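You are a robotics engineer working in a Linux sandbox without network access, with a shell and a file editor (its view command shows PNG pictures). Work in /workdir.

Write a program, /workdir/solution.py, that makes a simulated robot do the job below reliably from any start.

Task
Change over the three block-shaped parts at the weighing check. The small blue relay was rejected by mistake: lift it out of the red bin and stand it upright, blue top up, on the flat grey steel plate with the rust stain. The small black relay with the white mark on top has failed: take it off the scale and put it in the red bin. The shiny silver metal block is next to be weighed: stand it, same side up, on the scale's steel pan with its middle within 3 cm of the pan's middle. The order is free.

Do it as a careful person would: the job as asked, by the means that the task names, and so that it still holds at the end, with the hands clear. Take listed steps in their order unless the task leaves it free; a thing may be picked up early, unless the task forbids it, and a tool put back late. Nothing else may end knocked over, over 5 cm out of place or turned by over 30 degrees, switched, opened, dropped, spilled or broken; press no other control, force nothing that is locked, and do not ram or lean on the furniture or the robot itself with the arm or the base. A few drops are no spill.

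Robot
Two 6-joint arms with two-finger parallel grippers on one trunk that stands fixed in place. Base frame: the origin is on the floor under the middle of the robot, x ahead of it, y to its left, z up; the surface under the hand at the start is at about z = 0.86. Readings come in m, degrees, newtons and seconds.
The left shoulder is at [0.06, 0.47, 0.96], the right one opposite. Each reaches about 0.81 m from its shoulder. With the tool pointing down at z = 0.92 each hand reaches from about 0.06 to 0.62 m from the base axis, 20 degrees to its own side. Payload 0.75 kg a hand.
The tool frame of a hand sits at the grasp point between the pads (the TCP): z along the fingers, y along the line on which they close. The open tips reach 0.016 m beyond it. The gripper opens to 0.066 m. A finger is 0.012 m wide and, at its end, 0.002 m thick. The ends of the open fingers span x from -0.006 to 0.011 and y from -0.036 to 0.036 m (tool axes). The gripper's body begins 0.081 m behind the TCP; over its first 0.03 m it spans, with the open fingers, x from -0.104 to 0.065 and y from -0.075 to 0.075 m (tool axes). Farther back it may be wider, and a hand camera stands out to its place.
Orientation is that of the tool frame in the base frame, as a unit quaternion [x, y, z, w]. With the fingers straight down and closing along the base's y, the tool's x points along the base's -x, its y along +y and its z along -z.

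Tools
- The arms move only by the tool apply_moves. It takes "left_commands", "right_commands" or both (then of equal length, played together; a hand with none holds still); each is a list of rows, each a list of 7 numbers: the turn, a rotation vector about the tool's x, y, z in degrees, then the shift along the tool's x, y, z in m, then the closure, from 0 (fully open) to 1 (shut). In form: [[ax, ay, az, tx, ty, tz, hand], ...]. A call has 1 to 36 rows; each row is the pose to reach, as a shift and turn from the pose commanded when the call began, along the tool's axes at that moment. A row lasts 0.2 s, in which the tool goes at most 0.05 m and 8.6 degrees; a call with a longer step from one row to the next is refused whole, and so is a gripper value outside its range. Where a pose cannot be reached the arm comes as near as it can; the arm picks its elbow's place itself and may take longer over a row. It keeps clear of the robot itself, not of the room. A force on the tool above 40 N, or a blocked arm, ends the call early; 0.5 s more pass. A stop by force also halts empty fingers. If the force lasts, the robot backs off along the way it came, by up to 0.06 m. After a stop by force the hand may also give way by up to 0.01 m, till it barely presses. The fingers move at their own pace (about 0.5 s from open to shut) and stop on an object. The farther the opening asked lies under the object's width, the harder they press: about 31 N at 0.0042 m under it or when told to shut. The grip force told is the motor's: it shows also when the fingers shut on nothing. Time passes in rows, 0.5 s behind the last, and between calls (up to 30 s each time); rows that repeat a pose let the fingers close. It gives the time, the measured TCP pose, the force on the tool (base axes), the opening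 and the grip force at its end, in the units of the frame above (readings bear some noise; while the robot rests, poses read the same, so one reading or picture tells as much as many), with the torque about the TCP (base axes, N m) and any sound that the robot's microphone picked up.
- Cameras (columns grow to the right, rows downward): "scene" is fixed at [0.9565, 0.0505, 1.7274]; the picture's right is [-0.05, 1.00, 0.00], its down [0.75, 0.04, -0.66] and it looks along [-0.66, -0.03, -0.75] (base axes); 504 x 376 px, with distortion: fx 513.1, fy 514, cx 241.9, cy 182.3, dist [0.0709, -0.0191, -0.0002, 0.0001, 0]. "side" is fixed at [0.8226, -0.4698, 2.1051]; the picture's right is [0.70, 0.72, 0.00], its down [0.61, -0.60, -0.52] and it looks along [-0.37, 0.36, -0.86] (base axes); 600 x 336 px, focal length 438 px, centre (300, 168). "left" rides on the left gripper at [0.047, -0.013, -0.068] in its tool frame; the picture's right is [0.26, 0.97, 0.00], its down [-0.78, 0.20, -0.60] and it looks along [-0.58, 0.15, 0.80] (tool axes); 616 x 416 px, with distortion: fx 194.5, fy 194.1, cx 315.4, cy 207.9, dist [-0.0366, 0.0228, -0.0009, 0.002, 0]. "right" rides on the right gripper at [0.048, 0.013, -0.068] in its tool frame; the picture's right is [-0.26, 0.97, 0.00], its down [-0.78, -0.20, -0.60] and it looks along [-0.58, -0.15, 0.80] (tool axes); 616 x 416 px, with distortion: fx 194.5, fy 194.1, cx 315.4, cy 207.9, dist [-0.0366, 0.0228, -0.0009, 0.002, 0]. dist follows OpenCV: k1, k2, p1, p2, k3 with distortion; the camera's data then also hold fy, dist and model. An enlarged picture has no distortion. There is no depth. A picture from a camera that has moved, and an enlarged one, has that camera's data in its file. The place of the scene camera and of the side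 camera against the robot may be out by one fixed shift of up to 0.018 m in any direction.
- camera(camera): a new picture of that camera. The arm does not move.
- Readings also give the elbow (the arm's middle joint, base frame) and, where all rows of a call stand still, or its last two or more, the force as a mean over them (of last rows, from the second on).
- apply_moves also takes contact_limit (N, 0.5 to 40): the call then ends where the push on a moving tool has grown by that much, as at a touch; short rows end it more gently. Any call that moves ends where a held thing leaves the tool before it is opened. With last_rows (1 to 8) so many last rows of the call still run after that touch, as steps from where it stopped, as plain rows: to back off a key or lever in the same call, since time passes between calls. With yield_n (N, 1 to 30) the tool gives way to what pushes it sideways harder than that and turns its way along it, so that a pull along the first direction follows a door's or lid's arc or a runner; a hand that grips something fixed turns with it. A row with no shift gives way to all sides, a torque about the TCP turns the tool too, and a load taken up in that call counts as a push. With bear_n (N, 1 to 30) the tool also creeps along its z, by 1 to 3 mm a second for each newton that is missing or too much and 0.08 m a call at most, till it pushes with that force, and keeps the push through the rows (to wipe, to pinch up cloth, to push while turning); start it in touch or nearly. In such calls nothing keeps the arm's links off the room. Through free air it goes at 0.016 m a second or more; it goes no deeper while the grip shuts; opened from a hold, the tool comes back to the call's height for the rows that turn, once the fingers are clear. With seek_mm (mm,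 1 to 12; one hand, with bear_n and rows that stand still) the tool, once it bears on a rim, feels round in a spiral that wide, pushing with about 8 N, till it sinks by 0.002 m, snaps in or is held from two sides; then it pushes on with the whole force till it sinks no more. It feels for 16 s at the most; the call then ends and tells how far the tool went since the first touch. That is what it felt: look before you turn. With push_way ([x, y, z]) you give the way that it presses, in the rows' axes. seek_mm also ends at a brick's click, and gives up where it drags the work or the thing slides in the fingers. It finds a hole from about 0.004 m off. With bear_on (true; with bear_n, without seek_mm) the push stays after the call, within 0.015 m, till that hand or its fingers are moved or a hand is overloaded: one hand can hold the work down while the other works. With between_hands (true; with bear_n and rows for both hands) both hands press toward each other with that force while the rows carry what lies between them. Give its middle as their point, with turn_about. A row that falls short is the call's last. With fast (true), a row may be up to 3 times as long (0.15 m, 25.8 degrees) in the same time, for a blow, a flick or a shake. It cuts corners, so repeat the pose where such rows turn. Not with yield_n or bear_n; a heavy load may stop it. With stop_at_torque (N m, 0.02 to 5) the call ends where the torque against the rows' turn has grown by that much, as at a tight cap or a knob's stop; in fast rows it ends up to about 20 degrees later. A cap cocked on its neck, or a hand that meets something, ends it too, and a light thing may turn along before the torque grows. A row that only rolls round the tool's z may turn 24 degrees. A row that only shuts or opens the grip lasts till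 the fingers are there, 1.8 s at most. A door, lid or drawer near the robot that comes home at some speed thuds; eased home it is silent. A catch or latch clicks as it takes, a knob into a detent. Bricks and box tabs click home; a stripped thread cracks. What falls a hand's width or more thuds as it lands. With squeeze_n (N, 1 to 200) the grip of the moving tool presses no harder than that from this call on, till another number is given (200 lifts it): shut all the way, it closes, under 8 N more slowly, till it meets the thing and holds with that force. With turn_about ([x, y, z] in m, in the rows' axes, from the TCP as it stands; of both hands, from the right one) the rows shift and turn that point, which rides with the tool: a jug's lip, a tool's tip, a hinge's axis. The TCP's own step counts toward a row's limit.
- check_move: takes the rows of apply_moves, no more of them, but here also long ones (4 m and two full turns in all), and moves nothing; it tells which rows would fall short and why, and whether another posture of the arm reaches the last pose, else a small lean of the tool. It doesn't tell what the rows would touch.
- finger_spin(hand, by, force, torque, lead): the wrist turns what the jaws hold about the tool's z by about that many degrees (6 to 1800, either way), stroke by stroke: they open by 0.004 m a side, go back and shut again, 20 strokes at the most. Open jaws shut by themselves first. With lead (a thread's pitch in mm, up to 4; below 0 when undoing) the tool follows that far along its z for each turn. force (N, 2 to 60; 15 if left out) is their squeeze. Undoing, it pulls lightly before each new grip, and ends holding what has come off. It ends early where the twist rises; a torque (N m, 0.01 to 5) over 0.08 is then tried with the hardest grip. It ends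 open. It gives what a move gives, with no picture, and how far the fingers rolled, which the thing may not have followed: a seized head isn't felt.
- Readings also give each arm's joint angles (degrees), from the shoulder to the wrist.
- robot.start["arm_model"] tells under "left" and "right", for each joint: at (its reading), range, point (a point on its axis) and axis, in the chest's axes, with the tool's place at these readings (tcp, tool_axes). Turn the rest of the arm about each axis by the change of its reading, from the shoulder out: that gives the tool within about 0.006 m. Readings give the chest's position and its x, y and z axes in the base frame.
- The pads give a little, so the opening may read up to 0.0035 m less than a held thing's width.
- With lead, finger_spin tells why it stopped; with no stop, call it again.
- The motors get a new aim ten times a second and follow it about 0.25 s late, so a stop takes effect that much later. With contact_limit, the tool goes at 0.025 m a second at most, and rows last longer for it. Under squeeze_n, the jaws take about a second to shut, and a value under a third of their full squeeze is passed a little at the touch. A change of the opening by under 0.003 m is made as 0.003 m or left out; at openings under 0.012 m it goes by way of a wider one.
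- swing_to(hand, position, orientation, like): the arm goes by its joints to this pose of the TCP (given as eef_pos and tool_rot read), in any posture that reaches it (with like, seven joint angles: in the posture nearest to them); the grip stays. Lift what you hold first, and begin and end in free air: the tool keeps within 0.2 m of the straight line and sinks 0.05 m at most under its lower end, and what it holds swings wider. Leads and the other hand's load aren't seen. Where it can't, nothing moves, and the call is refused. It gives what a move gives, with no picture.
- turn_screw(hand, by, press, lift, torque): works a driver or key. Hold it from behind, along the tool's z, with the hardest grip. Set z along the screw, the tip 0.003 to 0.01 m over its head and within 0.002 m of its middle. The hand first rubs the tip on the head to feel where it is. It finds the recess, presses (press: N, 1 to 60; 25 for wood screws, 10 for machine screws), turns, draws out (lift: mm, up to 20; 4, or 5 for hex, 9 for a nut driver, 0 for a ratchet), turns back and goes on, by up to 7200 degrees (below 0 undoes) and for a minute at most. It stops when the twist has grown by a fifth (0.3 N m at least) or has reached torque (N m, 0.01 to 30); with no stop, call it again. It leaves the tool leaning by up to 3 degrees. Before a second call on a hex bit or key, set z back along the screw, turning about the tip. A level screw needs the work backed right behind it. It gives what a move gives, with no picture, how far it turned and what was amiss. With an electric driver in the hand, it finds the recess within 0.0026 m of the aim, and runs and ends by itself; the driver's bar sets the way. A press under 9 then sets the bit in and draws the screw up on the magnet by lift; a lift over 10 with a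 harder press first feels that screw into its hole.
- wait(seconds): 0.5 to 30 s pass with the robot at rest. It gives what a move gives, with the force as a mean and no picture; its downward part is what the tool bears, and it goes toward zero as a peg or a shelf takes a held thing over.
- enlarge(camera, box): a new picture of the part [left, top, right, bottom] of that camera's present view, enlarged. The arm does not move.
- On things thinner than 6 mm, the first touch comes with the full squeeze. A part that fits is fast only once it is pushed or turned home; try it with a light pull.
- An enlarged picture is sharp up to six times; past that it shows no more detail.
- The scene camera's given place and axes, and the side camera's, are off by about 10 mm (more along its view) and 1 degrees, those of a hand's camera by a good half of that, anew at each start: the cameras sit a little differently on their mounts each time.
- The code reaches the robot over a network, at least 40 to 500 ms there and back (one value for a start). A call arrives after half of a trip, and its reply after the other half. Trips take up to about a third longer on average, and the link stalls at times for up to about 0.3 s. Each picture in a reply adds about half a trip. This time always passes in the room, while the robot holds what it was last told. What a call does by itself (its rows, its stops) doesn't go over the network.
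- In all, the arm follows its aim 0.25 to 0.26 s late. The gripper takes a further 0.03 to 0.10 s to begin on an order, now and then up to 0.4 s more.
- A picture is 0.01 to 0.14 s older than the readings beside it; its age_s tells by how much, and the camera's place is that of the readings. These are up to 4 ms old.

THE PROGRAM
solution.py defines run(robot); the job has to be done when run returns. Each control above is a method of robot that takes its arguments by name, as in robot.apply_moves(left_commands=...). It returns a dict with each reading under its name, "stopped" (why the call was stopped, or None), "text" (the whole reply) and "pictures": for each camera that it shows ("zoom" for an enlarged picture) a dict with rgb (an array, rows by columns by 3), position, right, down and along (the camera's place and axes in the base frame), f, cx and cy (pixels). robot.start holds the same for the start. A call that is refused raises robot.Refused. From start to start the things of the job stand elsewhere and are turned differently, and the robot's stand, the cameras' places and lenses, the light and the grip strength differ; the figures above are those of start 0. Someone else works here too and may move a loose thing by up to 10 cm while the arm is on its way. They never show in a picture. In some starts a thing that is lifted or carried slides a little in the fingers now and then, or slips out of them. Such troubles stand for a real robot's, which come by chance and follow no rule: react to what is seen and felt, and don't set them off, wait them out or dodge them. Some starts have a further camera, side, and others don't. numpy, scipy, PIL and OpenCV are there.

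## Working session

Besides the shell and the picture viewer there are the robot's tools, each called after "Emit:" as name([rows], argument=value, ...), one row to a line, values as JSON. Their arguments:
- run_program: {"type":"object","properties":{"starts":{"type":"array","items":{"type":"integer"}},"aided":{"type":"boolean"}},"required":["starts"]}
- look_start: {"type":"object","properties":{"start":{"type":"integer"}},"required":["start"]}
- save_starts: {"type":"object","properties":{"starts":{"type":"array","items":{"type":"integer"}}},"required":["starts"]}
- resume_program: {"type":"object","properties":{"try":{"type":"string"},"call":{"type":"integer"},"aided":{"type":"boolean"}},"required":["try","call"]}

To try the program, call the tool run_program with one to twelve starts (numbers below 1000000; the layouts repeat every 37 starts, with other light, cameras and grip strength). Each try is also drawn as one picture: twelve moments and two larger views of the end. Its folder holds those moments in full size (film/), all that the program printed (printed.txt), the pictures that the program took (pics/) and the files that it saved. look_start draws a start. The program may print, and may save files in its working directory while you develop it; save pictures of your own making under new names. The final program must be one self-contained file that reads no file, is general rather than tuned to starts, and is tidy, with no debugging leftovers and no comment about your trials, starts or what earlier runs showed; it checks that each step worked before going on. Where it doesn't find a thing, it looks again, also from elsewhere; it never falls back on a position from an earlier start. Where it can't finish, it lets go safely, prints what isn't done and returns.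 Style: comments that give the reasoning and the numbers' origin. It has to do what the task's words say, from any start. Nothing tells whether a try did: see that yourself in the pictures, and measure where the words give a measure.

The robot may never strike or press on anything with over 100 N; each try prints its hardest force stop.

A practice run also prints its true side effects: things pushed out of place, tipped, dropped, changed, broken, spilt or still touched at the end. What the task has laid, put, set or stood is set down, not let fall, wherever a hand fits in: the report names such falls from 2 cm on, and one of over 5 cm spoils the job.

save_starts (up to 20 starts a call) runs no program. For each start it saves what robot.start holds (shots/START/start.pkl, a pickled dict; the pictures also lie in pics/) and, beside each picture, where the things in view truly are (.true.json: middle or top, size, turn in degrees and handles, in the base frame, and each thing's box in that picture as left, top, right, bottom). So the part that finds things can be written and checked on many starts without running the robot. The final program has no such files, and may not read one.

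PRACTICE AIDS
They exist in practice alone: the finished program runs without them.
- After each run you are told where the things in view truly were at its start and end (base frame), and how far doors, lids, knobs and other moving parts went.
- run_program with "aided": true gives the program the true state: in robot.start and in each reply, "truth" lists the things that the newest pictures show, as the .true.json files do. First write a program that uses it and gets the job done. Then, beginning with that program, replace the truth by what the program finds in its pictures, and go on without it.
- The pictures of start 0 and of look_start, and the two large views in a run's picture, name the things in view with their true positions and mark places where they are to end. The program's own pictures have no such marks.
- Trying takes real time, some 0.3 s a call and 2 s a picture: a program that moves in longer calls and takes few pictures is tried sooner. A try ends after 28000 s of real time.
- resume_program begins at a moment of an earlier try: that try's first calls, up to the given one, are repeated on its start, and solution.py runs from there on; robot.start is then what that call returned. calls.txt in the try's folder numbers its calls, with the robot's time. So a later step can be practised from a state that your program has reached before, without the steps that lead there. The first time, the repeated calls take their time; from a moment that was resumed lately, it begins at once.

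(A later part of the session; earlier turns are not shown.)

```bash
cd /workdir && ls && wc -l src/*.py && cat build.py && cat hooks.py && cat sm.py
```

```text
bl.py
build.py
ce.py
cfg.py
cs.py
cy.py
dev.py
ds
e10.py
e11.py
e12.py
e13.py
e14.py
e15.py
e16.py
e17.py
e18.py
e19.py
ed.py
ef.py
exp.py
ff.py
fr.py
fr2.py
fr3.py
fr4.py
fric.npy
gt.py
hooks.py
inj.py
inj2.py
inj4.py
inj5.py
inj6.py
inj7.py
inj_old.py
mkds.py
mkexp.py
mlib.py
mont.py
mv.py
mvd.py
noside.py
ov.py
pics
r1.py
raw.py
reg.pkl
reg2.pkl
rp.py
runs
shots
show.py
sl.py
slides.py
slip.py
sm.py
solution.py
src
src_v1
src_v2
src_v3
src_v4
start0
t1.py
t10.py
t11.py
t12.py
t13.py
t14.py
t15.py
t16.py
t17.py
t18.py
t19.py
t2.py
t20.py
t21.py
t22.py
t23.py
t24.py
t25.py
t26.py
t27.py
t28.py
t29.py
t3.py
t30.py
t31.py
t32.py
t33.py
t4.py
t5.py
t6.py
t7.py
t8.py
t9.py
tb.py
tc.py
tt.py
tz.py
tz2.py
v
  204 src/a_base.py
  202 src/b_view.py
  557 src/c_world.py
  324 src/d_plan.py
  190 src/e_arm.py
  312 src/f_job.py
 1789 total
import glob,sys,re
s=''.join(open(f).read() for f in sorted(glob.glob('/workdir/src/*.py')))
if len(sys.argv)>1 and sys.argv[1]=='final':
    s=''.join(l for l in s.splitlines(True) if 'self.dbg' not in l)
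else:
    s+=open('/workdir/hooks.py').read()
    for f in sys.argv[1:]: s+=open(f).read()
compile(s,'solution.py','exec');open('/workdir/solution.py','w').write(s);print(len(s.splitlines()),'lines')


# ---- dev hooks (not part of the final program)
import pickle, time
np.set_printoptions(precision=1,suppress=True,linewidth=200)
LOG=[];OUT=open('trace.txt','w');CALL=[0];TRUTH={}
def tr(*a): print('%3d'%CALL[0],*a,file=OUT,flush=True)
class Spy:
    def __init__(s,r): s.r=r;s.start=r.start;s.t=0;s.Refused=r.Refused
    def __getattr__(s,n):
        f=getattr(s.r,n)
        def g(**k):
            r=f(**k);CALL[0]+=1;s.last=r
            if r.get('stopped'): tr('STOPPED',r['stopped'],'|',r['text'][:300].replace('\n',' '))
            if 'sound' in r['text'].lower() or 'heard' in r['text'].lower(): tr('SOUND',[l for l in r['text'].split('\n') if 'sound' in l.lower() or 'heard' in l.lower()])
            LOG.append((CALL[0],n,k,{a:b for a,b in r.items() if a!='pictures'},{a:{c:(cv2.imencode('.png',d)[1] if c=='rgb' else d) for c,d in b.items()} for a,b in (r.get('pictures') or {}).items()}))
            return r
        return g
def hook(cls,name,after=None,before=None):
    f=getattr(cls,name)
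    def g(s,*a,**k):
        if before: before(s,*a,**k)
        r=f(s,*a,**k)
        if after: after(s,r,*a,**k)
        return r
    setattr(cls,name,g)
def pl(W,th): p=W.place(th);return '(%.0f,%.0f,%.0f) z%.0f%s'%(p[0]*1000,p[1]*1000,wrap(p[2])/DEG,th.base*1000,('' if th.shape.upright else ' LYING%s'%getattr(th.shape,'tips',''))+(' %s?%d'%(th.shape.size*1000,len(th.maybe)) if th.maybe else ''))
OVER=[]
def draw(view,shape,pose,col):
    if not hasattr(view,'im'): view.im=(view.rgb*255).astype('uint8');view.call=CALL[0];OVER.append([CALL[0],view.im])
    try:
        for u in Outline(view,shape,pose,[]).pixels: cv2.circle(view.im,tuple(np.round(u*16).astype(int)),11,col,-1,cv2.LINE_AA,4)
    except Exception: pass
hook(World,'accept',lambda W,r,th,s,afresh:(draw(s.view,s.shape,s.fit.pose,(0,255,0)),afresh and tr('  afresh',th.name,s.view.camera,'%.2f'%s.score,pl(W,th))))
LAST={}
hook(World,'check',lambda W,s,v,th:(LAST.__setitem__(th,s),s.good or draw(v,s.shape,s.fit.pose,(255,0,255))))
def _rf(W,r,th,v,**k):
    s=LAST[th];r=r.good
    if th in W.parts or (not r and s.weight>0.8): tr('  refresh',th.name,v.camera,r,'m%.2f c%.2f s%.2f'%(s.fit.match,s.colour,s.fit.share),pl(W,th))
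hook(World,'refresh',_rf)
hook(World,'locate',lambda W,r,th,*a,**k:tr(' locate',th.name,r,pl(W,th),[(float(e),tuple((p*100).astype(int).tolist())) for e,p in sorted(W.dbg,key=lambda a:-a[0])]))
hook(World,'find_mount',lambda W,r,side,*a:tr(' mount',side,r,W.state[W.slots[side]][:3]*1000))
hook(Job,'gauge',lambda J,r,p,g,o:p is J.world.block and tr('  GAUGE',r,o,p.shape.size*1000,len(p.maybe),p.shape.heads))
hook(Job,'take',None,lambda J,p,side,g,ap:tr('TAKE',p.name,side,pl(J.world,p),'w%.0f tilt%.0f h%.0f yaw%.0f cost%s'%(grip_width(p.shape,g)*1000,np.arcsin(g[2,0])/DEG,g[2,3]*1000,attitude(J.world.links[side],J.world.pose(p)@g)[5]/DEG,J.dbg),*([offset(g,ap)[3:]/DEG] if np.abs(g-ap).max()>1e-6 else [])))
hook(Planner,'release',lambda P,d,side,p,g,t:tr('DELIVER',p.name,side,d and ((d.stand[:3,3]*1000).round(),round(attitude(P.world.links[side],d.pose@g)[5]/DEG),round(d.rest,1))))
hook(Job,'find',None,lambda J,w:tr('FIND',[t.name for t in w]))
hook(Job,'confirm',lambda J,r:tr('CONFIRM',r,getattr(J,'dbg',None)))
def _st(A,r,tool,tol):
    e=offset(A.tool,within_reach(A.link,tool));n=CALL[0]-A.c0
    if n>3 or (tol<0.0045 and np.linalg.norm(e[:3])>0.0045): tr('   settle n%d'%n,A.tool[:3,:3]@e[:3]*1000,e[3:]/DEG,'lag',(A.command-A.reading)[:3,3]*1000)
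hook(Arm,'settle',_st,lambda A,*a:setattr(A,'c0',CALL[0]))
hook(Arm,'set_fingers',lambda A,r,o:o==0 and tr('  fingers %.0f -> %.1f'%(o*1000,A.opening*1000),A.robot.last.get(A.side+'_grasp_force')))
hook(Arm,'touch_down',lambda A,r,t:tr('  touch',[round(float(b)*1000,1) for a,b in A.dbg],'dz %.1f'%((A.tool[2,3]-t[2,3])*1000),'Fz',[l[3].get(A.side+'_wrist_force',[0]*3)[2] for l in LOG[-len(A.dbg)-1:]]))
_init=Mishap.__init__
Mishap.__init__=lambda s,m:(tr('MISHAP',m),_init(s,m))[1]
def run(robot):
    t0=time.process_time();J=Job(Spy(robot))
    try: J.work()
    finally:
        W=J.world;tr('END cpu %.0f'%(time.process_time()-t0),'sim',[l[3]['time_s'] for l in LOG if 'time_s' in l[3]][-1],*[t.name[:5]+pl(W,t) for t in W.things])
        tr('offsets',*[W.state[W.slots[s,'joints']]/DEG for s in SIDES])
        pickle.dump((robot.start,LOG,[(c,cv2.imencode('.jpg',i,[1,92])[1]) for c,i in OVER]),open('log.pkl','wb'))
hook(World,'reconsider',lambda W,r,th,vs:tr(' RECONSIDER',th.name,[round(float(W.check(v,th).evidence),2) for v in vs],pl(W,th)))
import sys,glob,re,pickle,numpy as np
# short summary of dev runs
for run in sorted(sum([glob.glob(f'runs/{a}*') for a in sys.argv[1:]],[])):
    T=open(run+'/trace.txt').read().split('\n')
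    takes=[l.split()[2][:3]+l.split()[4][0] for l in T if ' TAKE ' in l]
    end=[l for l in T if ' END ' in l];print('==',run[5:],' '.join(takes),end[0][:22] if end else 'NO END')
    for l in T:
        m=re.search(r'refresh .* (True|False) m([\d.]+) c([\d.]+)',l)
        if any(k in l for k in('MISHAP','settle','STOPPED','SOUND','DROP','CONFIRM False')) or (m and (float(m[2])<0.55 or float(m[3])<0.5)): print('  ',l[:130])
        m=re.search(r'touch (\[.*?\]) dz (\S+)',l)
        if m and (abs(float(m[2]))>4 or m[1].count(',')>1): print('  ',l[:130])
```

```bash
cd /workdir && cat src/a_base.py src/b_view.py
```

```text
"""Change over the three parts at the weighing check.

Blue relay: red bin -> steel plate.  Black relay: scale -> red bin.  Silver block: bench -> pan.

The arms' readings are off by degrees, so the hand cameras do the measuring.  Outlines of the
bin, pan, plate and fingertips are fitted to every picture, and one Kalman filter turns the fits
into joint offsets, camera mounts and the places of the things.  A small planner then picks arm,
grip and path from reach and clearance.  Neither arm reaches both bin and pan's middle, so a part
may be set down once between the arms.  Every step is checked in a fresh picture.

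Lengths are in metres and angles in radians.  A pose is a 4 x 4 matrix in the base frame.
"""
import itertools

import cv2
import numpy as np
from scipy.ndimage import gaussian_filter1d, maximum_filter1d, minimum_filter1d
from scipy.spatial.transform import Rotation

DEG = np.pi / 180
UP = np.array([0.0, 0.0, 1.0])
SIDES = ("left", "right")

# The bench height is given by the task; the other sizes are measured on the things themselves.
BENCH = 0.86
RELAY_SIZE = (0.027, 0.027, 0.046)
BLOCK_SIZE = (0.042, 0.054, 0.046)
BLOCK_ROUNDING = 0.004
BLOCK_INSET = (0.0325, 0.0455)       # a crisp flat in its top and its underside; the sides have none
PLATE_SIZE = (0.170, 0.090, 0.010)
PAN_SIZE = (0.280, 0.290, 0.050)     # the height is that of the pan over the bench
PANEL_SIZE = (0.080, 0.300, 0.036)   # the scale's strip with keys and display, on the pan's -x side
BIN_SIZE = (0.231, 0.148, 0.127)     # at the rim; the open front is on the bin's -x side
BIN_TAPER = (0.004, 0.005)           # each wall stands this much farther in at the bottom
BIN_FRONT = 0.083                    # height of the low front wall
BIN_FLANGE = 0.015                   # the side walls reach this far round the front
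BIN_WALL = 0.004                     # thickness of the walls and the floor

# The gripper in its tool frame: from the task's figures, and from pictures where these give none.
FULL_OPENING = 0.066
TIP = 0.016                          # the fingertips reach this far beyond the TCP
PAD_X = 0.0025                       # the middle of the pads lies this far along the tool's x
# A finger's sections from the tip back: z, x from, x to, and y from, y to beyond the opening.
FINGER = ((TIP, -0.0028, 0.0078, 0.0, 0.0003),
          (-0.020, -0.0143, 0.015, 0.003, 0.016),
          (-0.040, -0.022, 0.023, 0.005, 0.027),
          (-0.056, -0.028, 0.032, 0.007, 0.029),
          (-0.081, -0.021, 0.022, 0.008, 0.029))
# The rest of the hand as profiles (x, z), each with its half width in y.
HAND = ((0.076, ((-0.031, -0.107), (-0.021, -0.081), (0, -0.081), (0.021, -0.081), (0.031, -0.107))),
        (0.025, ((0.04, -0.077), (0.065, -0.077), (0.065, -0.097))),                       # camera
        (0.026, ((-0.04, -0.091), (-0.048, -0.118), (-0.068, -0.118), (-0.105, -0.10),
                 (-0.118, -0.13))),                                                        # bracket
        (0.035, ((0.035, -0.107), (0.04, -0.23), (-0.04, -0.23), (-0.035, -0.107))))       # wrist


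def frame(shift=(0, 0, 0), turn=(0, 0, 0)):
    """The pose with this shift and this rotation vector."""
    pose = np.eye(4)
    pose[:3, :3] = cv2.Rodrigues(np.array(turn, float))[0]
    pose[:3, 3] = shift
    return pose


def offset(start, end):
    """Shift and rotation vector that lead from one pose to another, in the first one's axes."""
    step = np.linalg.inv(start) @ end
    return np.r_[step[:3, 3], Rotation.from_matrix(step[:3, :3]).as_rotvec()]


def carry(pose, points):
    """Points given in a frame, in the frame's parent; for a stack of poses, a stack of sets."""
    return points @ np.swapaxes(pose[..., :3, :3], -1, -2) + pose[..., None, :3, 3]


def into(pose, points):
    return (points - pose[:3, 3]) @ pose[:3, :3]


def unit(vectors):
    return vectors / (np.linalg.norm(vectors, axis=-1, keepdims=True) + 1e-12)


def dot(a, b):
    return (a * b).sum(axis=-1)


def wrap(angle, period=2 * np.pi):
    return (angle + period / 2) % period - period / 2


def ring(x0, x1, y0, y1, z):
    return np.array([(x0, y0, z), (x1, y0, z), (x1, y1, z), (x0, y1, z)], float)


def centred_ring(length, width, z):
    return ring(-length / 2, length / 2, -width / 2, width / 2, z)


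def ring_edges(corners):
    return [(corners[i], corners[(i + 1) % 4]) for i in range(4)]


def prism(low, high):
    """Faces and edges of the solid between two rings of four corners."""
    walls = [(low[i], low[(i + 1) % 4], high[(i + 1) % 4], high[i]) for i in range(4)]
    return np.array([low, high] + walls), ring_edges(low) + ring_edges(high) + list(zip(low, high))


def along_edges(edges, spacing, margin=0.0):
    """Points on these edges, leaving out a margin at the corners, and the edges' directions."""
    points, ways = [], []
    for a, b in edges:
        length = np.linalg.norm(b - a)
        count = max(2, round((length - 2 * margin) / spacing) + 1)
        points.append(a + np.linspace(margin, length - margin, count)[:, None] * unit(b - a))
        ways.append(np.tile(unit(b - a), (count, 1)))
    return np.vstack(points), np.vstack(ways)


def first_hit(faces, eye, points):
    """Where the ray from the eye to each point first meets a face: 1 at the point, inf for never."""
    rays = points - eye
    nearest = np.full(len(points), np.inf)
    for face in faces:
        # A ray passes through a convex face if it is on the same side of all four edges.
        sides = rays @ np.cross(face - eye, np.roll(face, -1, axis=0) - eye).T
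        normal = np.cross(face[2] - face[0], face[3] - face[1])
        share = (face[0] - eye) @ normal / (rays @ normal + 1e-18)
        through = ((sides > 0).all(1) | (sides < 0).all(1)) & (share > 0)
        nearest[through] = np.minimum(nearest, share)[through]
    return nearest


def finger_rings(opening):
    """For each finger the rings of its sections, from the tip back."""
    return [[ring(x0, x1, sign * (opening / 2 + y0), sign * (opening / 2 + y1), z)
             for z, x0, x1, y0, y1 in FINGER] for sign in (-1, 1)]


def finger_faces(opening):
    return np.vstack([prism(a, b)[0] for rings in finger_rings(opening)
                      for a, b in zip(rings, rings[1:])])


def bin_shape():
    """Faces and edges of the bin: a floor, three high walls and a low front between flanges."""
    length, width, height = BIN_SIZE
    top = centred_ring(length, width, height)
    low = centred_ring(length - 2 * BIN_TAPER[0], width - 2 * BIN_TAPER[1], 0)
    lip = low + (top - low) * BIN_FRONT / height
    faces = [low, (low[3], low[0], lip[0], lip[3])]
    faces += [(low[i], low[i + 1], top[i + 1], top[i]) for i in range(3)]
    edges = ring_edges(top)[:3] + ring_edges(low) + [(lip[3], lip[0])] + list(zip(low, top))
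    for corner, inward in ((0, BIN_FLANGE), (3, -BIN_FLANGE)):
        foot, head = lip[corner] + (0, inward, 0), top[corner] + (0, inward, 0)
        faces.append((lip[corner], foot, head, top[corner]))
        edges.append((foot, head))
    return np.array(faces), edges


class Linkage:
    """An arm's geometry: two links from the shoulder to a wrist whose three axes meet."""

    def __init__(self, model, chest):
        points = np.array(model["point"]) + chest
        self.shoulder = points[1]
        self.upper = np.linalg.norm(points[3] - points[1])
        self.fore = np.linalg.norm(points[5] - points[3])
        self.hand = np.linalg.norm(np.array(model["tcp"]) + chest - points[5])

    def wrist(self, tool):
        return tool[..., :3, 3] - self.hand * tool[..., :3, 2]

    def stretch(self, tool):
        """Distance from the shoulder to the wrist."""
        return np.linalg.norm(self.wrist(tool) - self.shoulder, axis=-1)

    def joints(self, tool):
        """Axis and a point on it for each of the six joints, with the elbow up."""
        wrist, fingers = self.wrist(tool), tool[..., :3, 2]
        span = np.minimum(self.stretch(tool), self.upper + self.fore - 1e-4)[..., None]
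        out = unit(wrist - self.shoulder)
        across = unit(np.cross(UP, out))
        reach = (span ** 2 + self.upper ** 2 - self.fore ** 2) / (2 * span)
        rise = np.sqrt(np.maximum(self.upper ** 2 - reach ** 2, 0))
        elbow = self.shoulder + reach * out + rise * np.cross(out, across)
        forearm = unit(wrist - elbow)
        axes = (UP, across, across, forearm, unit(np.cross(forearm, fingers)), fingers)
        return axes, (self.shoulder, self.shoulder, elbow, wrist, wrist, wrist)

    def angles(self, tool):
        """The six joint angles; the last is the roll from where the hand camera faces the shoulder."""
        (_, across, _, forearm, hinge, fingers), (_, _, elbow, _, _, _) = self.joints(tool)
        out, upper = np.cross(across, UP), elbow - self.shoulder
        turns = (((1, 0, 0), out, UP), (out, upper, across), (upper, forearm, across),
                 (across, hinge, forearm), (forearm, fingers, hinge), (hinge, tool[..., :3, 1], fingers))
        return np.stack([np.arctan2(dot(np.cross(a, b), axis), dot(a, b)) for a, b, axis in turns], -1)

    def shifted(self, tool, offsets):
        """Where the tool gets to if each joint turns on by its offset."""
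        for axis, point, angle in reversed(list(zip(*self.joints(tool), offsets))):
            tool = frame(point, axis * angle) @ frame(-point) @ tool
        return tool


# ---------------------------------------------------------------------------------- pictures

def sample(image, pixels):
    pixels = pixels.astype(np.float32)
    return cv2.remap(image, pixels[..., 0], pixels[..., 1], cv2.INTER_LINEAR,
                     borderMode=cv2.BORDER_REPLICATE)


def soft(value, low, high):
    """0 below low, 1 above high."""
    return np.clip((value - low) / (high - low), 0, 1)


class View:
    """One picture with its lens, its camera's pose as told, and maps of the colours that matter."""

    def __init__(self, camera, picture):
        self.camera = camera
        self.told = np.eye(4)
        axes = np.column_stack([picture[key] for key in ("right", "down", "along")])
        self.told[:3, :3] = Rotation.from_matrix(axes).as_matrix()
        self.told[:3, 3] = picture["position"]
        self.focal = np.array([picture["f"], picture.get("fy", picture["f"])])
        self.centre = np.array([picture["cx"], picture["cy"]]) - 0.5   # counted from pixel middles
        self.distortion = np.array(picture.get("dist", np.zeros(5)), float)
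        self.rgb = cv2.GaussianBlur(picture["rgb"].astype(np.float32) / 255, (0, 0), 0.6)
        self.extent = np.array(self.rgb.shape[1::-1])
        self.masked = np.zeros(self.rgb.shape[:2], np.float32)
        # Colours are judged by ratios, which hold under any light; the 0.05 quiets dark grain.
        r, g, b = cv2.split(self.rgb)
        red = soft((r - np.maximum(g, b)) / (r + 0.05), 0.15, 0.45)
        blue = soft((b - np.maximum(r, g)) / (b + 0.05), 0.2, 0.35)
        dark = soft(self.rgb.max(axis=2), 0.50, 0.34) * (1 - red)
        rust = soft((r - g) / (r + 0.05), 0.06, 0.16) * (1 - red)
        grain = cv2.morphologyEx(cv2.GaussianBlur(g, (0, 0), 0.8), cv2.MORPH_GRADIENT, np.ones((3, 3)))
        metal = (1 - red) * (1 - blue) * (1 - rust) * soft(r, 0.2, 0.3) * soft(grain, 0.16, 0.06)
        slate = soft(g, 0.65, 0.5) * soft((b - r) / (b + 0.05), -0.1, -0.02)
        brass = soft((r - b) / (r + 0.05), 0, 0.15) * soft(r, 0.12, 0.25)
        # From afar a relay's pins, and the black between its white print, are only a pixel wide.
        black, brass = (cv2.dilate(colour, np.ones((3, 3))) for colour in (dark * (1 - blue), brass))
        self.colours = {"red": red, "blue": blue, "black": black, "rust": rust,
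                        "metal": metal, "slate": slate, "brass": brass}
        # Images for edges.  All but the first must rise toward a thing's inside; relays and
        # fingers are all low in red against whatever is behind them.
        self.channels = {"any": self.rgb, "red": 0.5 * red, "shade": -r, "light": g}

    def pixels(self, points):
        """Pixels of points in the camera's frame, and which of them fall in the picture."""
        depth = np.maximum(points[..., 2], 1e-3)
        x, y = np.clip(points[..., 0] / depth, -3, 3), np.clip(points[..., 1] / depth, -3, 3)
        k1, k2, p1, p2, k3 = self.distortion
        r2 = x * x + y * y
        gain = 1 + r2 * (k1 + r2 * (k2 + r2 * k3))
        bent = np.stack([x * gain + 2 * p1 * x * y + p2 * (r2 + 2 * x * x),
                         y * gain + 2 * p2 * x * y + p1 * (r2 + 2 * y * y)], axis=-1)
        pixels = bent * self.focal + self.centre
        # The lens formula folds back far outside the picture, so the angle is limited as well.
        widest = 1.2 * np.linalg.norm(np.maximum(self.centre, self.extent - self.centre) / self.focal)
        inside = (pixels > 2).all(-1) & (pixels < self.extent - 3).all(-1)
        return pixels, inside & (points[..., 2] > 0.02) & (r2 < widest ** 2)

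    def mask_out(self, faces):
        """Marks as unusable the pixels that show these faces, given in the camera's frame."""
        columns, rows = self.extent // 4
        grid = np.stack(np.meshgrid(np.arange(columns), np.arange(rows)), -1).reshape(-1, 1, 2)
        lens = np.array([[self.focal[0], 0, self.centre[0]], [0, self.focal[1], self.centre[1]],
                         [0, 0, 1]])
        rays = cv2.undistortPoints(grid * 4.0 + 1.5, lens, self.distortion).reshape(-1, 2)
        hit = np.isfinite(first_hit(faces, np.zeros(3), np.c_[rays, np.ones(len(rays))]))
        mask = cv2.dilate(hit.reshape(rows, columns).astype(np.float32), np.ones((3, 3)))
        self.masked += cv2.resize(mask, tuple(self.extent), interpolation=cv2.INTER_NEAREST)

    def mask_round(self, points, radius):
        """Marks as unusable the pixels that show balls about these points in the camera's frame."""
        sizes = radius * self.focal[0] / np.maximum(points[:, 2], 0.1)
        for pixel, size in zip(self.pixels(points)[0], sizes):
            cv2.circle(self.masked, (int(pixel[0]), int(pixel[1])), int(size), 1, -1)


def silhouette(faces, edges, eye, spacing, margin):
    """The points of a solid's edges that lie on its outline, and the way inward from each."""
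    points, ways = along_edges(edges, spacing, margin)
    side = unit(np.cross(ways, points - eye))
    covered = [np.isfinite(first_hit(faces, eye, points + step * side)) for step in (3e-4, -3e-4)]
    on_outline = covered[0] != covered[1]
    return points[on_outline], (side * np.where(covered[0], 1, -1)[:, None])[on_outline]


def rim(corners, eye, spacing, margin):
    """Points round a flat face, and for each a way across its edge."""
    points, ways = along_edges(ring_edges(corners), spacing, margin)
    return points, unit(np.cross(ways, points - eye))


def edge_strength(contrast):
    """Contrast over two pixels as a value from 0 to 1; a faint but real edge (0.06) gives 0.5."""
    return contrast ** 2 / (contrast ** 2 + 0.06 ** 2)


class Outline:
    """A model's edge points as a picture should show them if the model stands at a given pose."""

    def __init__(self, view, model, pose, cover):
        runs = model.outline(into(pose, np.zeros(3)))
        points, inward = (np.vstack([run[k] for run in runs]) for k in (1, 2))
        kinds = np.concatenate([[run[0]] * len(run[1]) for run in runs])
        placed = carry(pose, points)
        pixels, usable = view.pixels(placed)
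        usable &= first_hit(cover, np.zeros(3), placed) > 0.97
        usable &= sample(view.masked, pixels[None])[0] == 0
        self.view, self.kinds = view, kinds[usable]
        self.share, self.count = usable.mean(), usable.sum()
        points, inward, placed = points[usable], inward[usable], placed[usable]
        self.pixels = pixels[usable]
        # How the pixel moves as the point moves along each of the model's axes.
        flow = np.stack([view.pixels(placed + 1e-5 * axis)[0] - self.pixels
                         for axis in pose[:3, :3].T], axis=-1) / 1e-5
        ways = np.cross(inward, points - into(pose, np.zeros(3)))
        self.tangent = unit(np.einsum("nij,nj->ni", flow, ways))
        normal = self.tangent[:, ::-1] * (-1, 1)
        self.normal = normal * np.sign(np.einsum("ni,nij,nj->n", normal, flow, inward))[:, None]
        slope = np.einsum("ni,nij->nj", self.normal, flow)
        self.jacobian = np.c_[slope, np.cross(points, slope)]
        self.scale = np.linalg.norm(slope, axis=1)       # pixels per metre

    def contrast(self, reach):
        """Edge contrast at each pixel step across the outline, from -reach to reach."""
        steps = np.arange(-reach - 1, reach + 2)[None, :, None]
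        line = self.pixels[:, None] + steps * self.normal[:, None]
        contrast = np.zeros((self.count, 2 * reach + 1))
        for kind in set(self.kinds):
            image = self.view.channels[kind]
            profile = sum(sample(image, line + k * self.tangent[:, None]) for k in (-1.5, 0, 1.5))
            rise = (profile[:, 2:] - profile[:, :-2]) / 3
            rise = np.linalg.norm(rise, axis=2) / 1.5 if kind == "any" else np.maximum(rise, 0)
            contrast[self.kinds == kind] = rise[self.kinds == kind]
        return contrast * (sample(self.view.masked, line[:, 1:-1]) == 0)


def best_shift(outline, reach, mean, spread, rng):
    """The pose change that lays most of the outline on edges, by ever narrower random trials."""
    contrast = outline.contrast(reach)
    strength = contrast / (contrast + 0.1)
    stiffness = np.linalg.inv(spread)
    centre, cloud = mean, spread
    for blur in np.geomspace(max(reach / 10, 1), 0.8, 8):
        smooth = gaussian_filter1d(strength, blur, axis=1) * np.sqrt(blur)
        smooth = np.pad(smooth - smooth.mean(axis=1, keepdims=True), ((0, 0), (1, 1)))
        trials = rng.multivariate_normal(centre, cloud, 2000, check_valid="ignore")
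        steps = np.clip(np.rint(trials @ outline.jacobian.T) + reach + 1, 0, 2 * reach + 2)
        score = smooth[np.arange(outline.count), steps.astype(int)].sum(axis=1)
        score -= 0.5 * (((trials - mean) @ stiffness) * (trials - mean)).sum(axis=1)
        best = trials[np.argsort(-score)[:40]]
        centre, cloud = best.mean(axis=0), 1.3 * np.cov(best.T)
    return centre


class Fit:
    """A model fitted to a picture, starting from a pose in the camera's frame and its covariance.

    match is the share of the visible outline that lies on an edge, share the visible part of
    the outline, and information the inverse covariance that the picture alone gives the pose.
    """

    def __init__(self, view, model, start, spread, cover):
        self.pose, self.match, self.share, self.information = start, 0.0, 0.0, np.zeros((6, 6))
        rng = np.random.default_rng(0)
        for narrowing in (1.0, 0.05, None, None, None):
            outline = Outline(view, model, self.pose, cover)
            self.share = outline.share
            if outline.count < 8:
                self.match = 0.0
                return
            back = offset(self.pose, start)
            if narrowing is None:
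                step = self._refine(outline, back, spread)
            else:
                play = np.sqrt((outline.jacobian @ (narrowing * spread) * outline.jacobian).sum(1))
                reach = int(np.clip(3 * np.percentile(play, 80), 4, 45))
                step = best_shift(outline, reach, np.zeros(6), narrowing * spread, rng)
            self.pose = self.pose @ frame(step[:3], step[3:])

    def _refine(self, outline, back, spread):
        """One robust least-squares step onto the nearest edges."""
        contrast = outline.contrast(3)
        steps = np.arange(-3, 4)
        peaked = (contrast * np.exp(-steps ** 2 / 18)) ** 4 + 1e-20
        gaps = peaked @ steps / peaked.sum(axis=1)
        strength = edge_strength(contrast.max(axis=1))
        # Half a pixel of noise and 0.7 mm of error in the model, which some four neighbours share.
        variance = 0.5 ** 2 + (0.0007 * outline.scale) ** 2
        jacobian, stiffness, step = outline.jacobian, np.linalg.inv(spread), np.zeros(6)
        for _ in range(4):
            agreement = 1 / (1 + (jacobian @ step - gaps) ** 2 / (2 * variance))
            weight = strength * agreement / (4 * variance)
            self.information = jacobian.T @ (jacobian * weight[:, None])
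            step = np.linalg.solve(self.information + stiffness,
                                   jacobian.T @ (weight * gaps) + stiffness @ back)
        self.match = float(np.mean(strength * agreement))
        return step
```

```bash
cd /workdir && cat src/c_world.py | head -300
```

```text
# ------------------------------------------------------------------------------------ things

BIN_FLOOR, PLATE_TOP, PAN_TOP = BENCH + BIN_WALL, BENCH + PLATE_SIZE[2], BENCH + PAN_SIZE[2]
WHOLE_BENCH = ((0.43, 0.0), 0.58)         # middle and radius of a search
STRAY = 0.11                              # someone may move a thing by 0.1 m
LEVELS = (BENCH, BIN_FLOOR, PLATE_TOP, BENCH + PANEL_SIZE[2], PAN_TOP)


def patch(x0, x1, y0, y1, z):
    """Sample points spread over a level rectangle."""
    return np.array([(x, y, z) for x in np.linspace(x0, x1, 4) for y in np.linspace(y0, y1, 4)])


def solid(x0, x1, y0, y1, z0, z1):
    """A box for clearance tests: middle and half sizes."""
    low, high = np.array([x0, y0, z0]), np.array([x1, y1, z1])
    return (low + high) / 2, (high - low) / 2


class Fingertips:
    """The last 36 mm of both fingers; their outline tells where the hand camera is mounted."""

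    def __init__(self, opening):
        self.solids = [prism(rings[0], rings[1]) for rings in finger_rings(opening)]

    def outline(self, eye):
        return [("shade", *silhouette(faces, edges[:4] + edges[8:], eye, 0.002, 0.001))
                for faces, edges in self.solids]


class Shape:
    """A thing in one attitude, with its origin in the middle of its underside.

    patches lists colours and where they must show; period is the range of turns to tell apart;
    cell is the step of a search for it; enough is the score that counts as seen.  The bin's and
    the scale's fronts are on the worker's side, so half a turn covers them.
    """
    channel = "any"
    upright = True

    def __init__(self, size, period, cell, enough, patches):
        self.size, self.period, self.cell, self.enough = np.array(size), period, cell, enough
        self.patches = patches
        length, width, height = size
        self.top = centred_ring(length, width, height)
        self.faces, self.edges = prism(centred_ring(length, width, 0), self.top)
        self.solids = [solid(-length / 2, length / 2, -width / 2, width / 2, 0, height)]
        self.decks = self.solids                                   # what a part can stand on

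    def outline(self, eye):
        """Runs of edge points seen from the eye: the image they show in, points, ways inward."""
        return [(self.channel, *rim(self.top, eye, self.size[0] / 15, 0.012))]


class Bin(Shape):
    channel = "red"

    def __init__(self):
        x, y, z = BIN_SIZE[0] / 2, BIN_SIZE[1] / 2, BIN_SIZE[2]
        super().__init__(BIN_SIZE, np.pi, 0.005, 0.45,
                         [("red", patch(-0.3 * x, 0.9 * x, -0.85 * y, 0.85 * y, z))])
        self.faces, self.edges = bin_shape()
        wall = BIN_WALL
        self.solids = [solid(-x, x, -y, -y + wall, 0, z), solid(-x, x, y - wall, y, 0, z),
                       solid(x - 3 * wall, x, -y, y, 0, z),      # with its stacking ledge
                       solid(-x, -x + 2 * wall, -y, y, 0, BIN_FRONT),
                       solid(-x, -x + wall, -y, -y + BIN_FLANGE, 0, z),
                       solid(-x, -x + wall, y - BIN_FLANGE, y, 0, z)]
        self.decks = [solid(-x, x, -y, y, 0, wall)]

    def outline(self, eye):
        return [(self.channel, *silhouette(self.faces, self.edges, eye, 0.01, 0.01))]


class Scale(Shape):
    """The scale, with its origin under the middle of the pan."""

    def __init__(self):
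        x, y, z = PAN_SIZE[0] / 2, PAN_SIZE[1] / 2, PAN_SIZE[2]
        depth, width, height = PANEL_SIZE
        super().__init__(PAN_SIZE, np.pi, 0.005, 0.35,
                         [("metal", patch(-0.8 * x, 0.8 * x, -0.8 * y, 0.8 * y, z)),
                          ("slate", patch(-x - 0.06, -x - 0.025, -0.9 * y, -0.25 * y, height))])
        self.solids.append(solid(-x - depth, x + 0.005, -width / 2, width / 2, 0, height))


class Plate(Shape):
    def __init__(self):
        z = PLATE_SIZE[2]
        super().__init__(PLATE_SIZE, np.pi, 0.003, 0.35,
                         [("rust", patch(-0.012, 0.012, -0.01, 0.01, z)),
                          ("metal", np.vstack([patch(0.04, 0.055, -0.032, 0.032, z),
                                               patch(-0.055, -0.04, -0.032, 0.032, z)]))])


class Relay(Shape):
    """A coloured cover on a black skirt a third of the height.

    tips counts the quarter turns from upright: at 1 its top faces +x, at 2 it stands on its head.
    """
    channel = "shade"

    def __init__(self, colour, tips):
        side, _, height = RELAY_SIZE
        if tips == 1:
            period = np.pi if colour == "black" else 2 * np.pi      # black ends look alike
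            super().__init__((height, side, side), period, 0.0015, 0.52,
                             [(colour, patch(-0.002, 0.02, -0.011, 0.011, side)),
                              ("black", patch(-0.02, -0.013, -0.011, 0.011, side))])
        else:
            face, pins = patch(-0.011, 0.011, -0.011, 0.011, height), centred_ring(0.014, 0.014, height)
            super().__init__(RELAY_SIZE, np.pi / 2, 0.0015, 0.52,
                             [(colour, face)] if tips == 0 else [("black", face), ("brass", pins)])
        self.colour, self.tips, self.upright = colour, tips, tips == 0
        self.righting = np.array([0, -np.pi / 2, 0])

    def righted(self):
        return Relay(self.colour, self.tips - 1)

    def outline(self, eye):
        return [(self.channel, *silhouette(self.faces, self.edges, eye, 0.003, 0.003))]


class Block(Shape):
    """A shiny box with rounded edges.  Its sides mirror the bench and hardly show.

    It may stand on any face.  Top and underside look alike; the top is the one that faces more
    nearly the given way.
    """
    channel = "light"

    def __init__(self, size, way=UP):
        x, y, z = size[0] / 2 - BLOCK_ROUNDING, size[1] / 2 - BLOCK_ROUNDING, size[2]
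        super().__init__(size, np.pi, 0.0015, 0.42,
                         [("metal", patch(-0.6 * x, 0.6 * x, -0.6 * y, 0.6 * y, z))])
        narrow, _, high = (np.eye(3)[size.index(side)] for side in BLOCK_SIZE)
        self.heads = high if high @ way >= 0 else -high        # the way its top faces
        self.upright = self.heads[2] == 1
        self.righting = np.pi / 2 * (narrow if high[2] else np.cross(self.heads, UP))
        self.crown = ring(-x, x, -y, y, z - BLOCK_ROUNDING)
        self.core = prism(ring(-x, x, -y, y, BLOCK_ROUNDING / 2), self.crown)
        self.flat = centred_ring(*(sorted(BLOCK_INSET, reverse=x > y) if high[2] else (2 * x, 2 * y)), z)

    def righted(self):
        turn = frame(turn=self.righting)[:3, :3].round()
        return Block(tuple(np.abs(turn) @ self.size), turn @ self.heads)

    def outline(self, eye):
        border, inward = silhouette(*self.core, eye, 0.003, 0.001)
        runs = [("any", border - BLOCK_ROUNDING * inward, inward)]
        if np.linalg.norm(eye) < 0.22:
            return runs + [("any", *rim(self.flat, eye, 0.002, 0.003))]
        # From afar the flat's border is too fine to see.  The top then mirrors the ceiling, and is
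        # bright as far round each edge as the mirrored ray rises by 40 degrees.
        points, ways = along_edges(ring_edges(self.crown), 0.003, 0.001)
        toward = unit(eye - points - ways * dot(eye - points, ways)[:, None])
        normals = unit(toward + unit(np.cross(ways, UP) + 0.9 * UP))
        return runs + [("light", points + BLOCK_ROUNDING * normals, np.cross(toward, ways))]


class Thing:
    """Something on the bench.  Its x, y and turn are in the filter; base is its underside's z."""

    def __init__(self, name, *shapes):
        self.name, self.shapes, self.shape = name, shapes, shapes[0]
        self.base, self.known = BENCH, False
        self.maybe = []                     # the shapes it may have, while its attitude is in doubt


def top_face_candidates(view, camera, shape, base, middle, radius, cover, allowed):
    """The likeliest places (x, y, turn) for a shape within a square about the middle.

    The picture is laid flat on the plane of the shape's top.  There the top is a rectangle of
    known size, and each place and turn is scored by the edges and colours that it would cover.
    """
    cell = shape.cell
    inner = int(radius / cell) + 1
    border = int(0.85 * max(shape.size[:2]) / cell) + 2
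    steps = np.arange(-inner - border, inner + border + 1) * cell
    grid = np.stack(np.meshgrid(middle[0] + steps, middle[1] + steps, [base + shape.size[2]]), -1)[:, :, 0]
    pixels, usable = view.pixels(into(camera, grid))
    usable &= sample(view.masked, pixels) == 0
    coarse = grid[::4, ::4]
    clear = first_hit(cover, np.zeros(3), into(camera, coarse.reshape(-1, 3))) > 0.97
    clear = clear.reshape(coarse.shape[:2]).repeat(4, 0).repeat(4, 1)
    usable &= clear[:len(steps), :len(steps)]
    core = np.s_[border:-border, border:-border]
    wanted = usable[core] & allowed(grid[core])
    if not wanted.any():
        return []
    # Only the rectangle that holds wanted places is worked through.
    left, up, columns, rows = cv2.boundingRect(wanted.astype(np.uint8))
    crop = np.s_[up:up + rows + 2 * border, left:left + columns + 2 * border]
    grid, pixels, usable = grid[crop], pixels[crop], usable[crop]
    wanted = wanted[up:up + rows, left:left + columns]
    flat = sample(view.channels[shape.channel], pixels).reshape(*usable.shape, -1)
    dy, dx = np.gradient(flat, axis=(0, 1))
    xx, xy, yy = (4 * (a * b).mean(axis=2) for a, b in ((dx, dx), (dx, dy), (dy, dy)))
    # What cannot be seen counts a little, so that a partly hidden thing is still found.
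    colours = [np.where(usable, sample(view.colours[name], pixels), 0.4) for name, _ in shape.patches]

    def mean_at(image, points, turn):
        cells = np.rint(carry(frame(turn=turn * UP), points) / cell).astype(int) + border
        return sum(image[j:j + rows, i:i + columns] for i, j, _ in cells) / len(cells)

    best, best_turn = np.zeros((rows, columns)), np.zeros((rows, columns))
    turn_step = 3 * cell / max(shape.size[:2])       # moves a corner by about two cells
    for turn in np.linspace(-0.5, 0.5, int(shape.period / turn_step), endpoint=False) * shape.period:
        c, s = np.cos(turn), np.sin(turn)
        first = np.sqrt(np.abs(c * c * xx + 2 * c * s * xy + s * s * yy))
        second = np.sqrt(np.abs(xx + yy - first ** 2))
        facing = [edge_strength(np.maximum(a - 0.7 * b, 0)) for a, b in ((second, first), (first, second))]
        facing = [np.where(usable, cv2.dilate(e.astype(np.float32), np.ones((3, 3))), 0.3) for e in facing]
        sides = [mean_at(facing[k % 2], np.linspace(0.88 * a + 0.12 * b, 0.12 * a + 0.88 * b, 7), turn)
                 for k, (a, b) in enumerate(ring_edges(shape.top))]
        score = np.mean([np.sqrt(side + 0.05) for side in sides], axis=0) ** 2
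        for image, (_, points) in zip(colours, shape.patches):
            score = score * mean_at(image, points, turn)
        best_turn[score > best] = turn
        best = np.maximum(best, score)
    best *= wanted
    found = []
    for _ in range(3):
        j, i = np.unravel_index(best.argmax(), best.shape)
        if best[j, i] > max(0.08, 0.5 * found[0][0] if found else 0):
            found.append((best[j, i], *grid[j + border, i + border, :2], best_turn[j, i]))
        cv2.circle(best, (int(i), int(j)), int(0.4 * min(shape.size[:2]) / cell), 0, -1)
    return [np.array(place) for _, *place in found]


class Sighting:
    """A shape fitted to a view at a place (x, y, turn) on a base, and how well it agrees."""

    def __init__(self, view, camera, shape, base, fit, cover, by_colour):
        self.view, self.shape, self.base, self.fit = view, shape, base, fit
        self.place = place_of(camera @ fit.pose)
        self.colour = 1.0
        for name, points in shape.patches if by_colour else []:
            points = carry(fit.pose, points)
            pixels, usable = view.pixels(points)
            usable &= sample(view.masked, pixels[None])[0] == 0
            usable &= first_hit(cover, np.zeros(3), points) > 0.97
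            usable &= -unit(points) @ fit.pose[:3, 2] > 0.4       # a grazing look shows only reflections
            if usable.mean() > 0.25:
                self.colour = min(self.colour, sample(view.colours[name], pixels[None])[0][usable].mean())
        # Print, glare and shadows may spoil up to 40 % of a patch; half an outline is plenty.
        self.likeness = fit.match * soft(self.colour, 0.15, 0.6)
        self.score = self.likeness * soft(fit.share, 0.1, 0.5) ** 0.5
        self.good = self.score > shape.enough
        # A view speaks for or against the thing by how much of it shows: in full from 60 pixels,
        # and from 30 degrees over the level.
        pixels = shape.size.max() * view.focal[0] / np.linalg.norm(fit.pose[:3, 3])
        steepness = -unit(fit.pose[:3, 3]) @ fit.pose[:3, 2]
        self.weight = soft(fit.share, 0.15, 0.6) * min(pixels / 60, 1) * soft(steepness, 0.15, 0.5)
        self.evidence = self.weight * (self.likeness - shape.enough)


class World:
    """A Kalman filter over the robot's errors and the things' places."""

    # How far a loose thing may be from where a search or an earlier look put it: x, y, turn.
    LOOSE = np.array([0.006, 0.006, 8 * DEG])

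    def __init__(self, start):
        self.bin, self.scale = Thing("red bin", Bin()), Thing("scale", Scale())
        self.plate = Thing("steel plate", Plate())
        self.blue = Thing("blue relay", *(Relay("blue", tips) for tips in range(3)))
        self.black = Thing("black relay", *(Relay("black", tips) for tips in range(2)))
        # A block on its side passes for an upright one in a search.
        narrow, long, high = BLOCK_SIZE
        self.block = Thing("silver block", Block(BLOCK_SIZE), Block((narrow, high, long)))
        self.fixtures = (self.bin, self.scale, self.plate)
        self.parts = (self.blue, self.black, self.block)
        self.things = self.fixtures + self.parts
        self.blue.base, self.black.base = BIN_FLOOR, PAN_TOP       # where the task says they are
        self.links, self.mounts = {}, {}
        self.snags = {side: [] for side in SIDES}                  # poses in which an arm was stopped
        # Starting doubts, after the task's figures: tool off by 2 to 6 degrees, mostly in the
        # wrist; hand cameras by 6 mm and 0.6 degrees; fixed ones by 10 + 18 mm and 1 degree.
        doubts = {thing: self.LOOSE for thing in self.things}
        for side in SIDES:
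            self.links[side] = Linkage(start["arm_model"][side], np.array(start["chest position"]))
            self.mounts[side] = np.linalg.inv(tool_reading(start, side)) @ View(side, start["pictures"][side]).told
            doubts[side, "joints"] = np.array([1, 1, 1.2, 2.5, 2.5, 2.5]) * DEG
            doubts[side] = [0.006] * 3 + [0.5 * DEG] * 3
        self.fixed_cameras = [name for name in start["pictures"] if name not in SIDES]
        for name in self.fixed_cameras:
            doubts[name] = [0.015, 0.015, 0.022] + [1.2 * DEG] * 3
        ends = np.cumsum([len(doubt) for doubt in doubts.values()])
        self.slots = {key: np.arange(end - len(doubts[key]), end) for key, end in zip(doubts, ends)}
        self.state = np.zeros(ends[-1])
        self.covariance = np.diag(np.concatenate(list(doubts.values())) ** 2)

    # Poses that follow from the state.

    def true_tool(self, side, reading, state=None):
        state = self.state if state is None else state
        return self.links[side].shifted(reading, state[self.slots[side, "joints"]])
```

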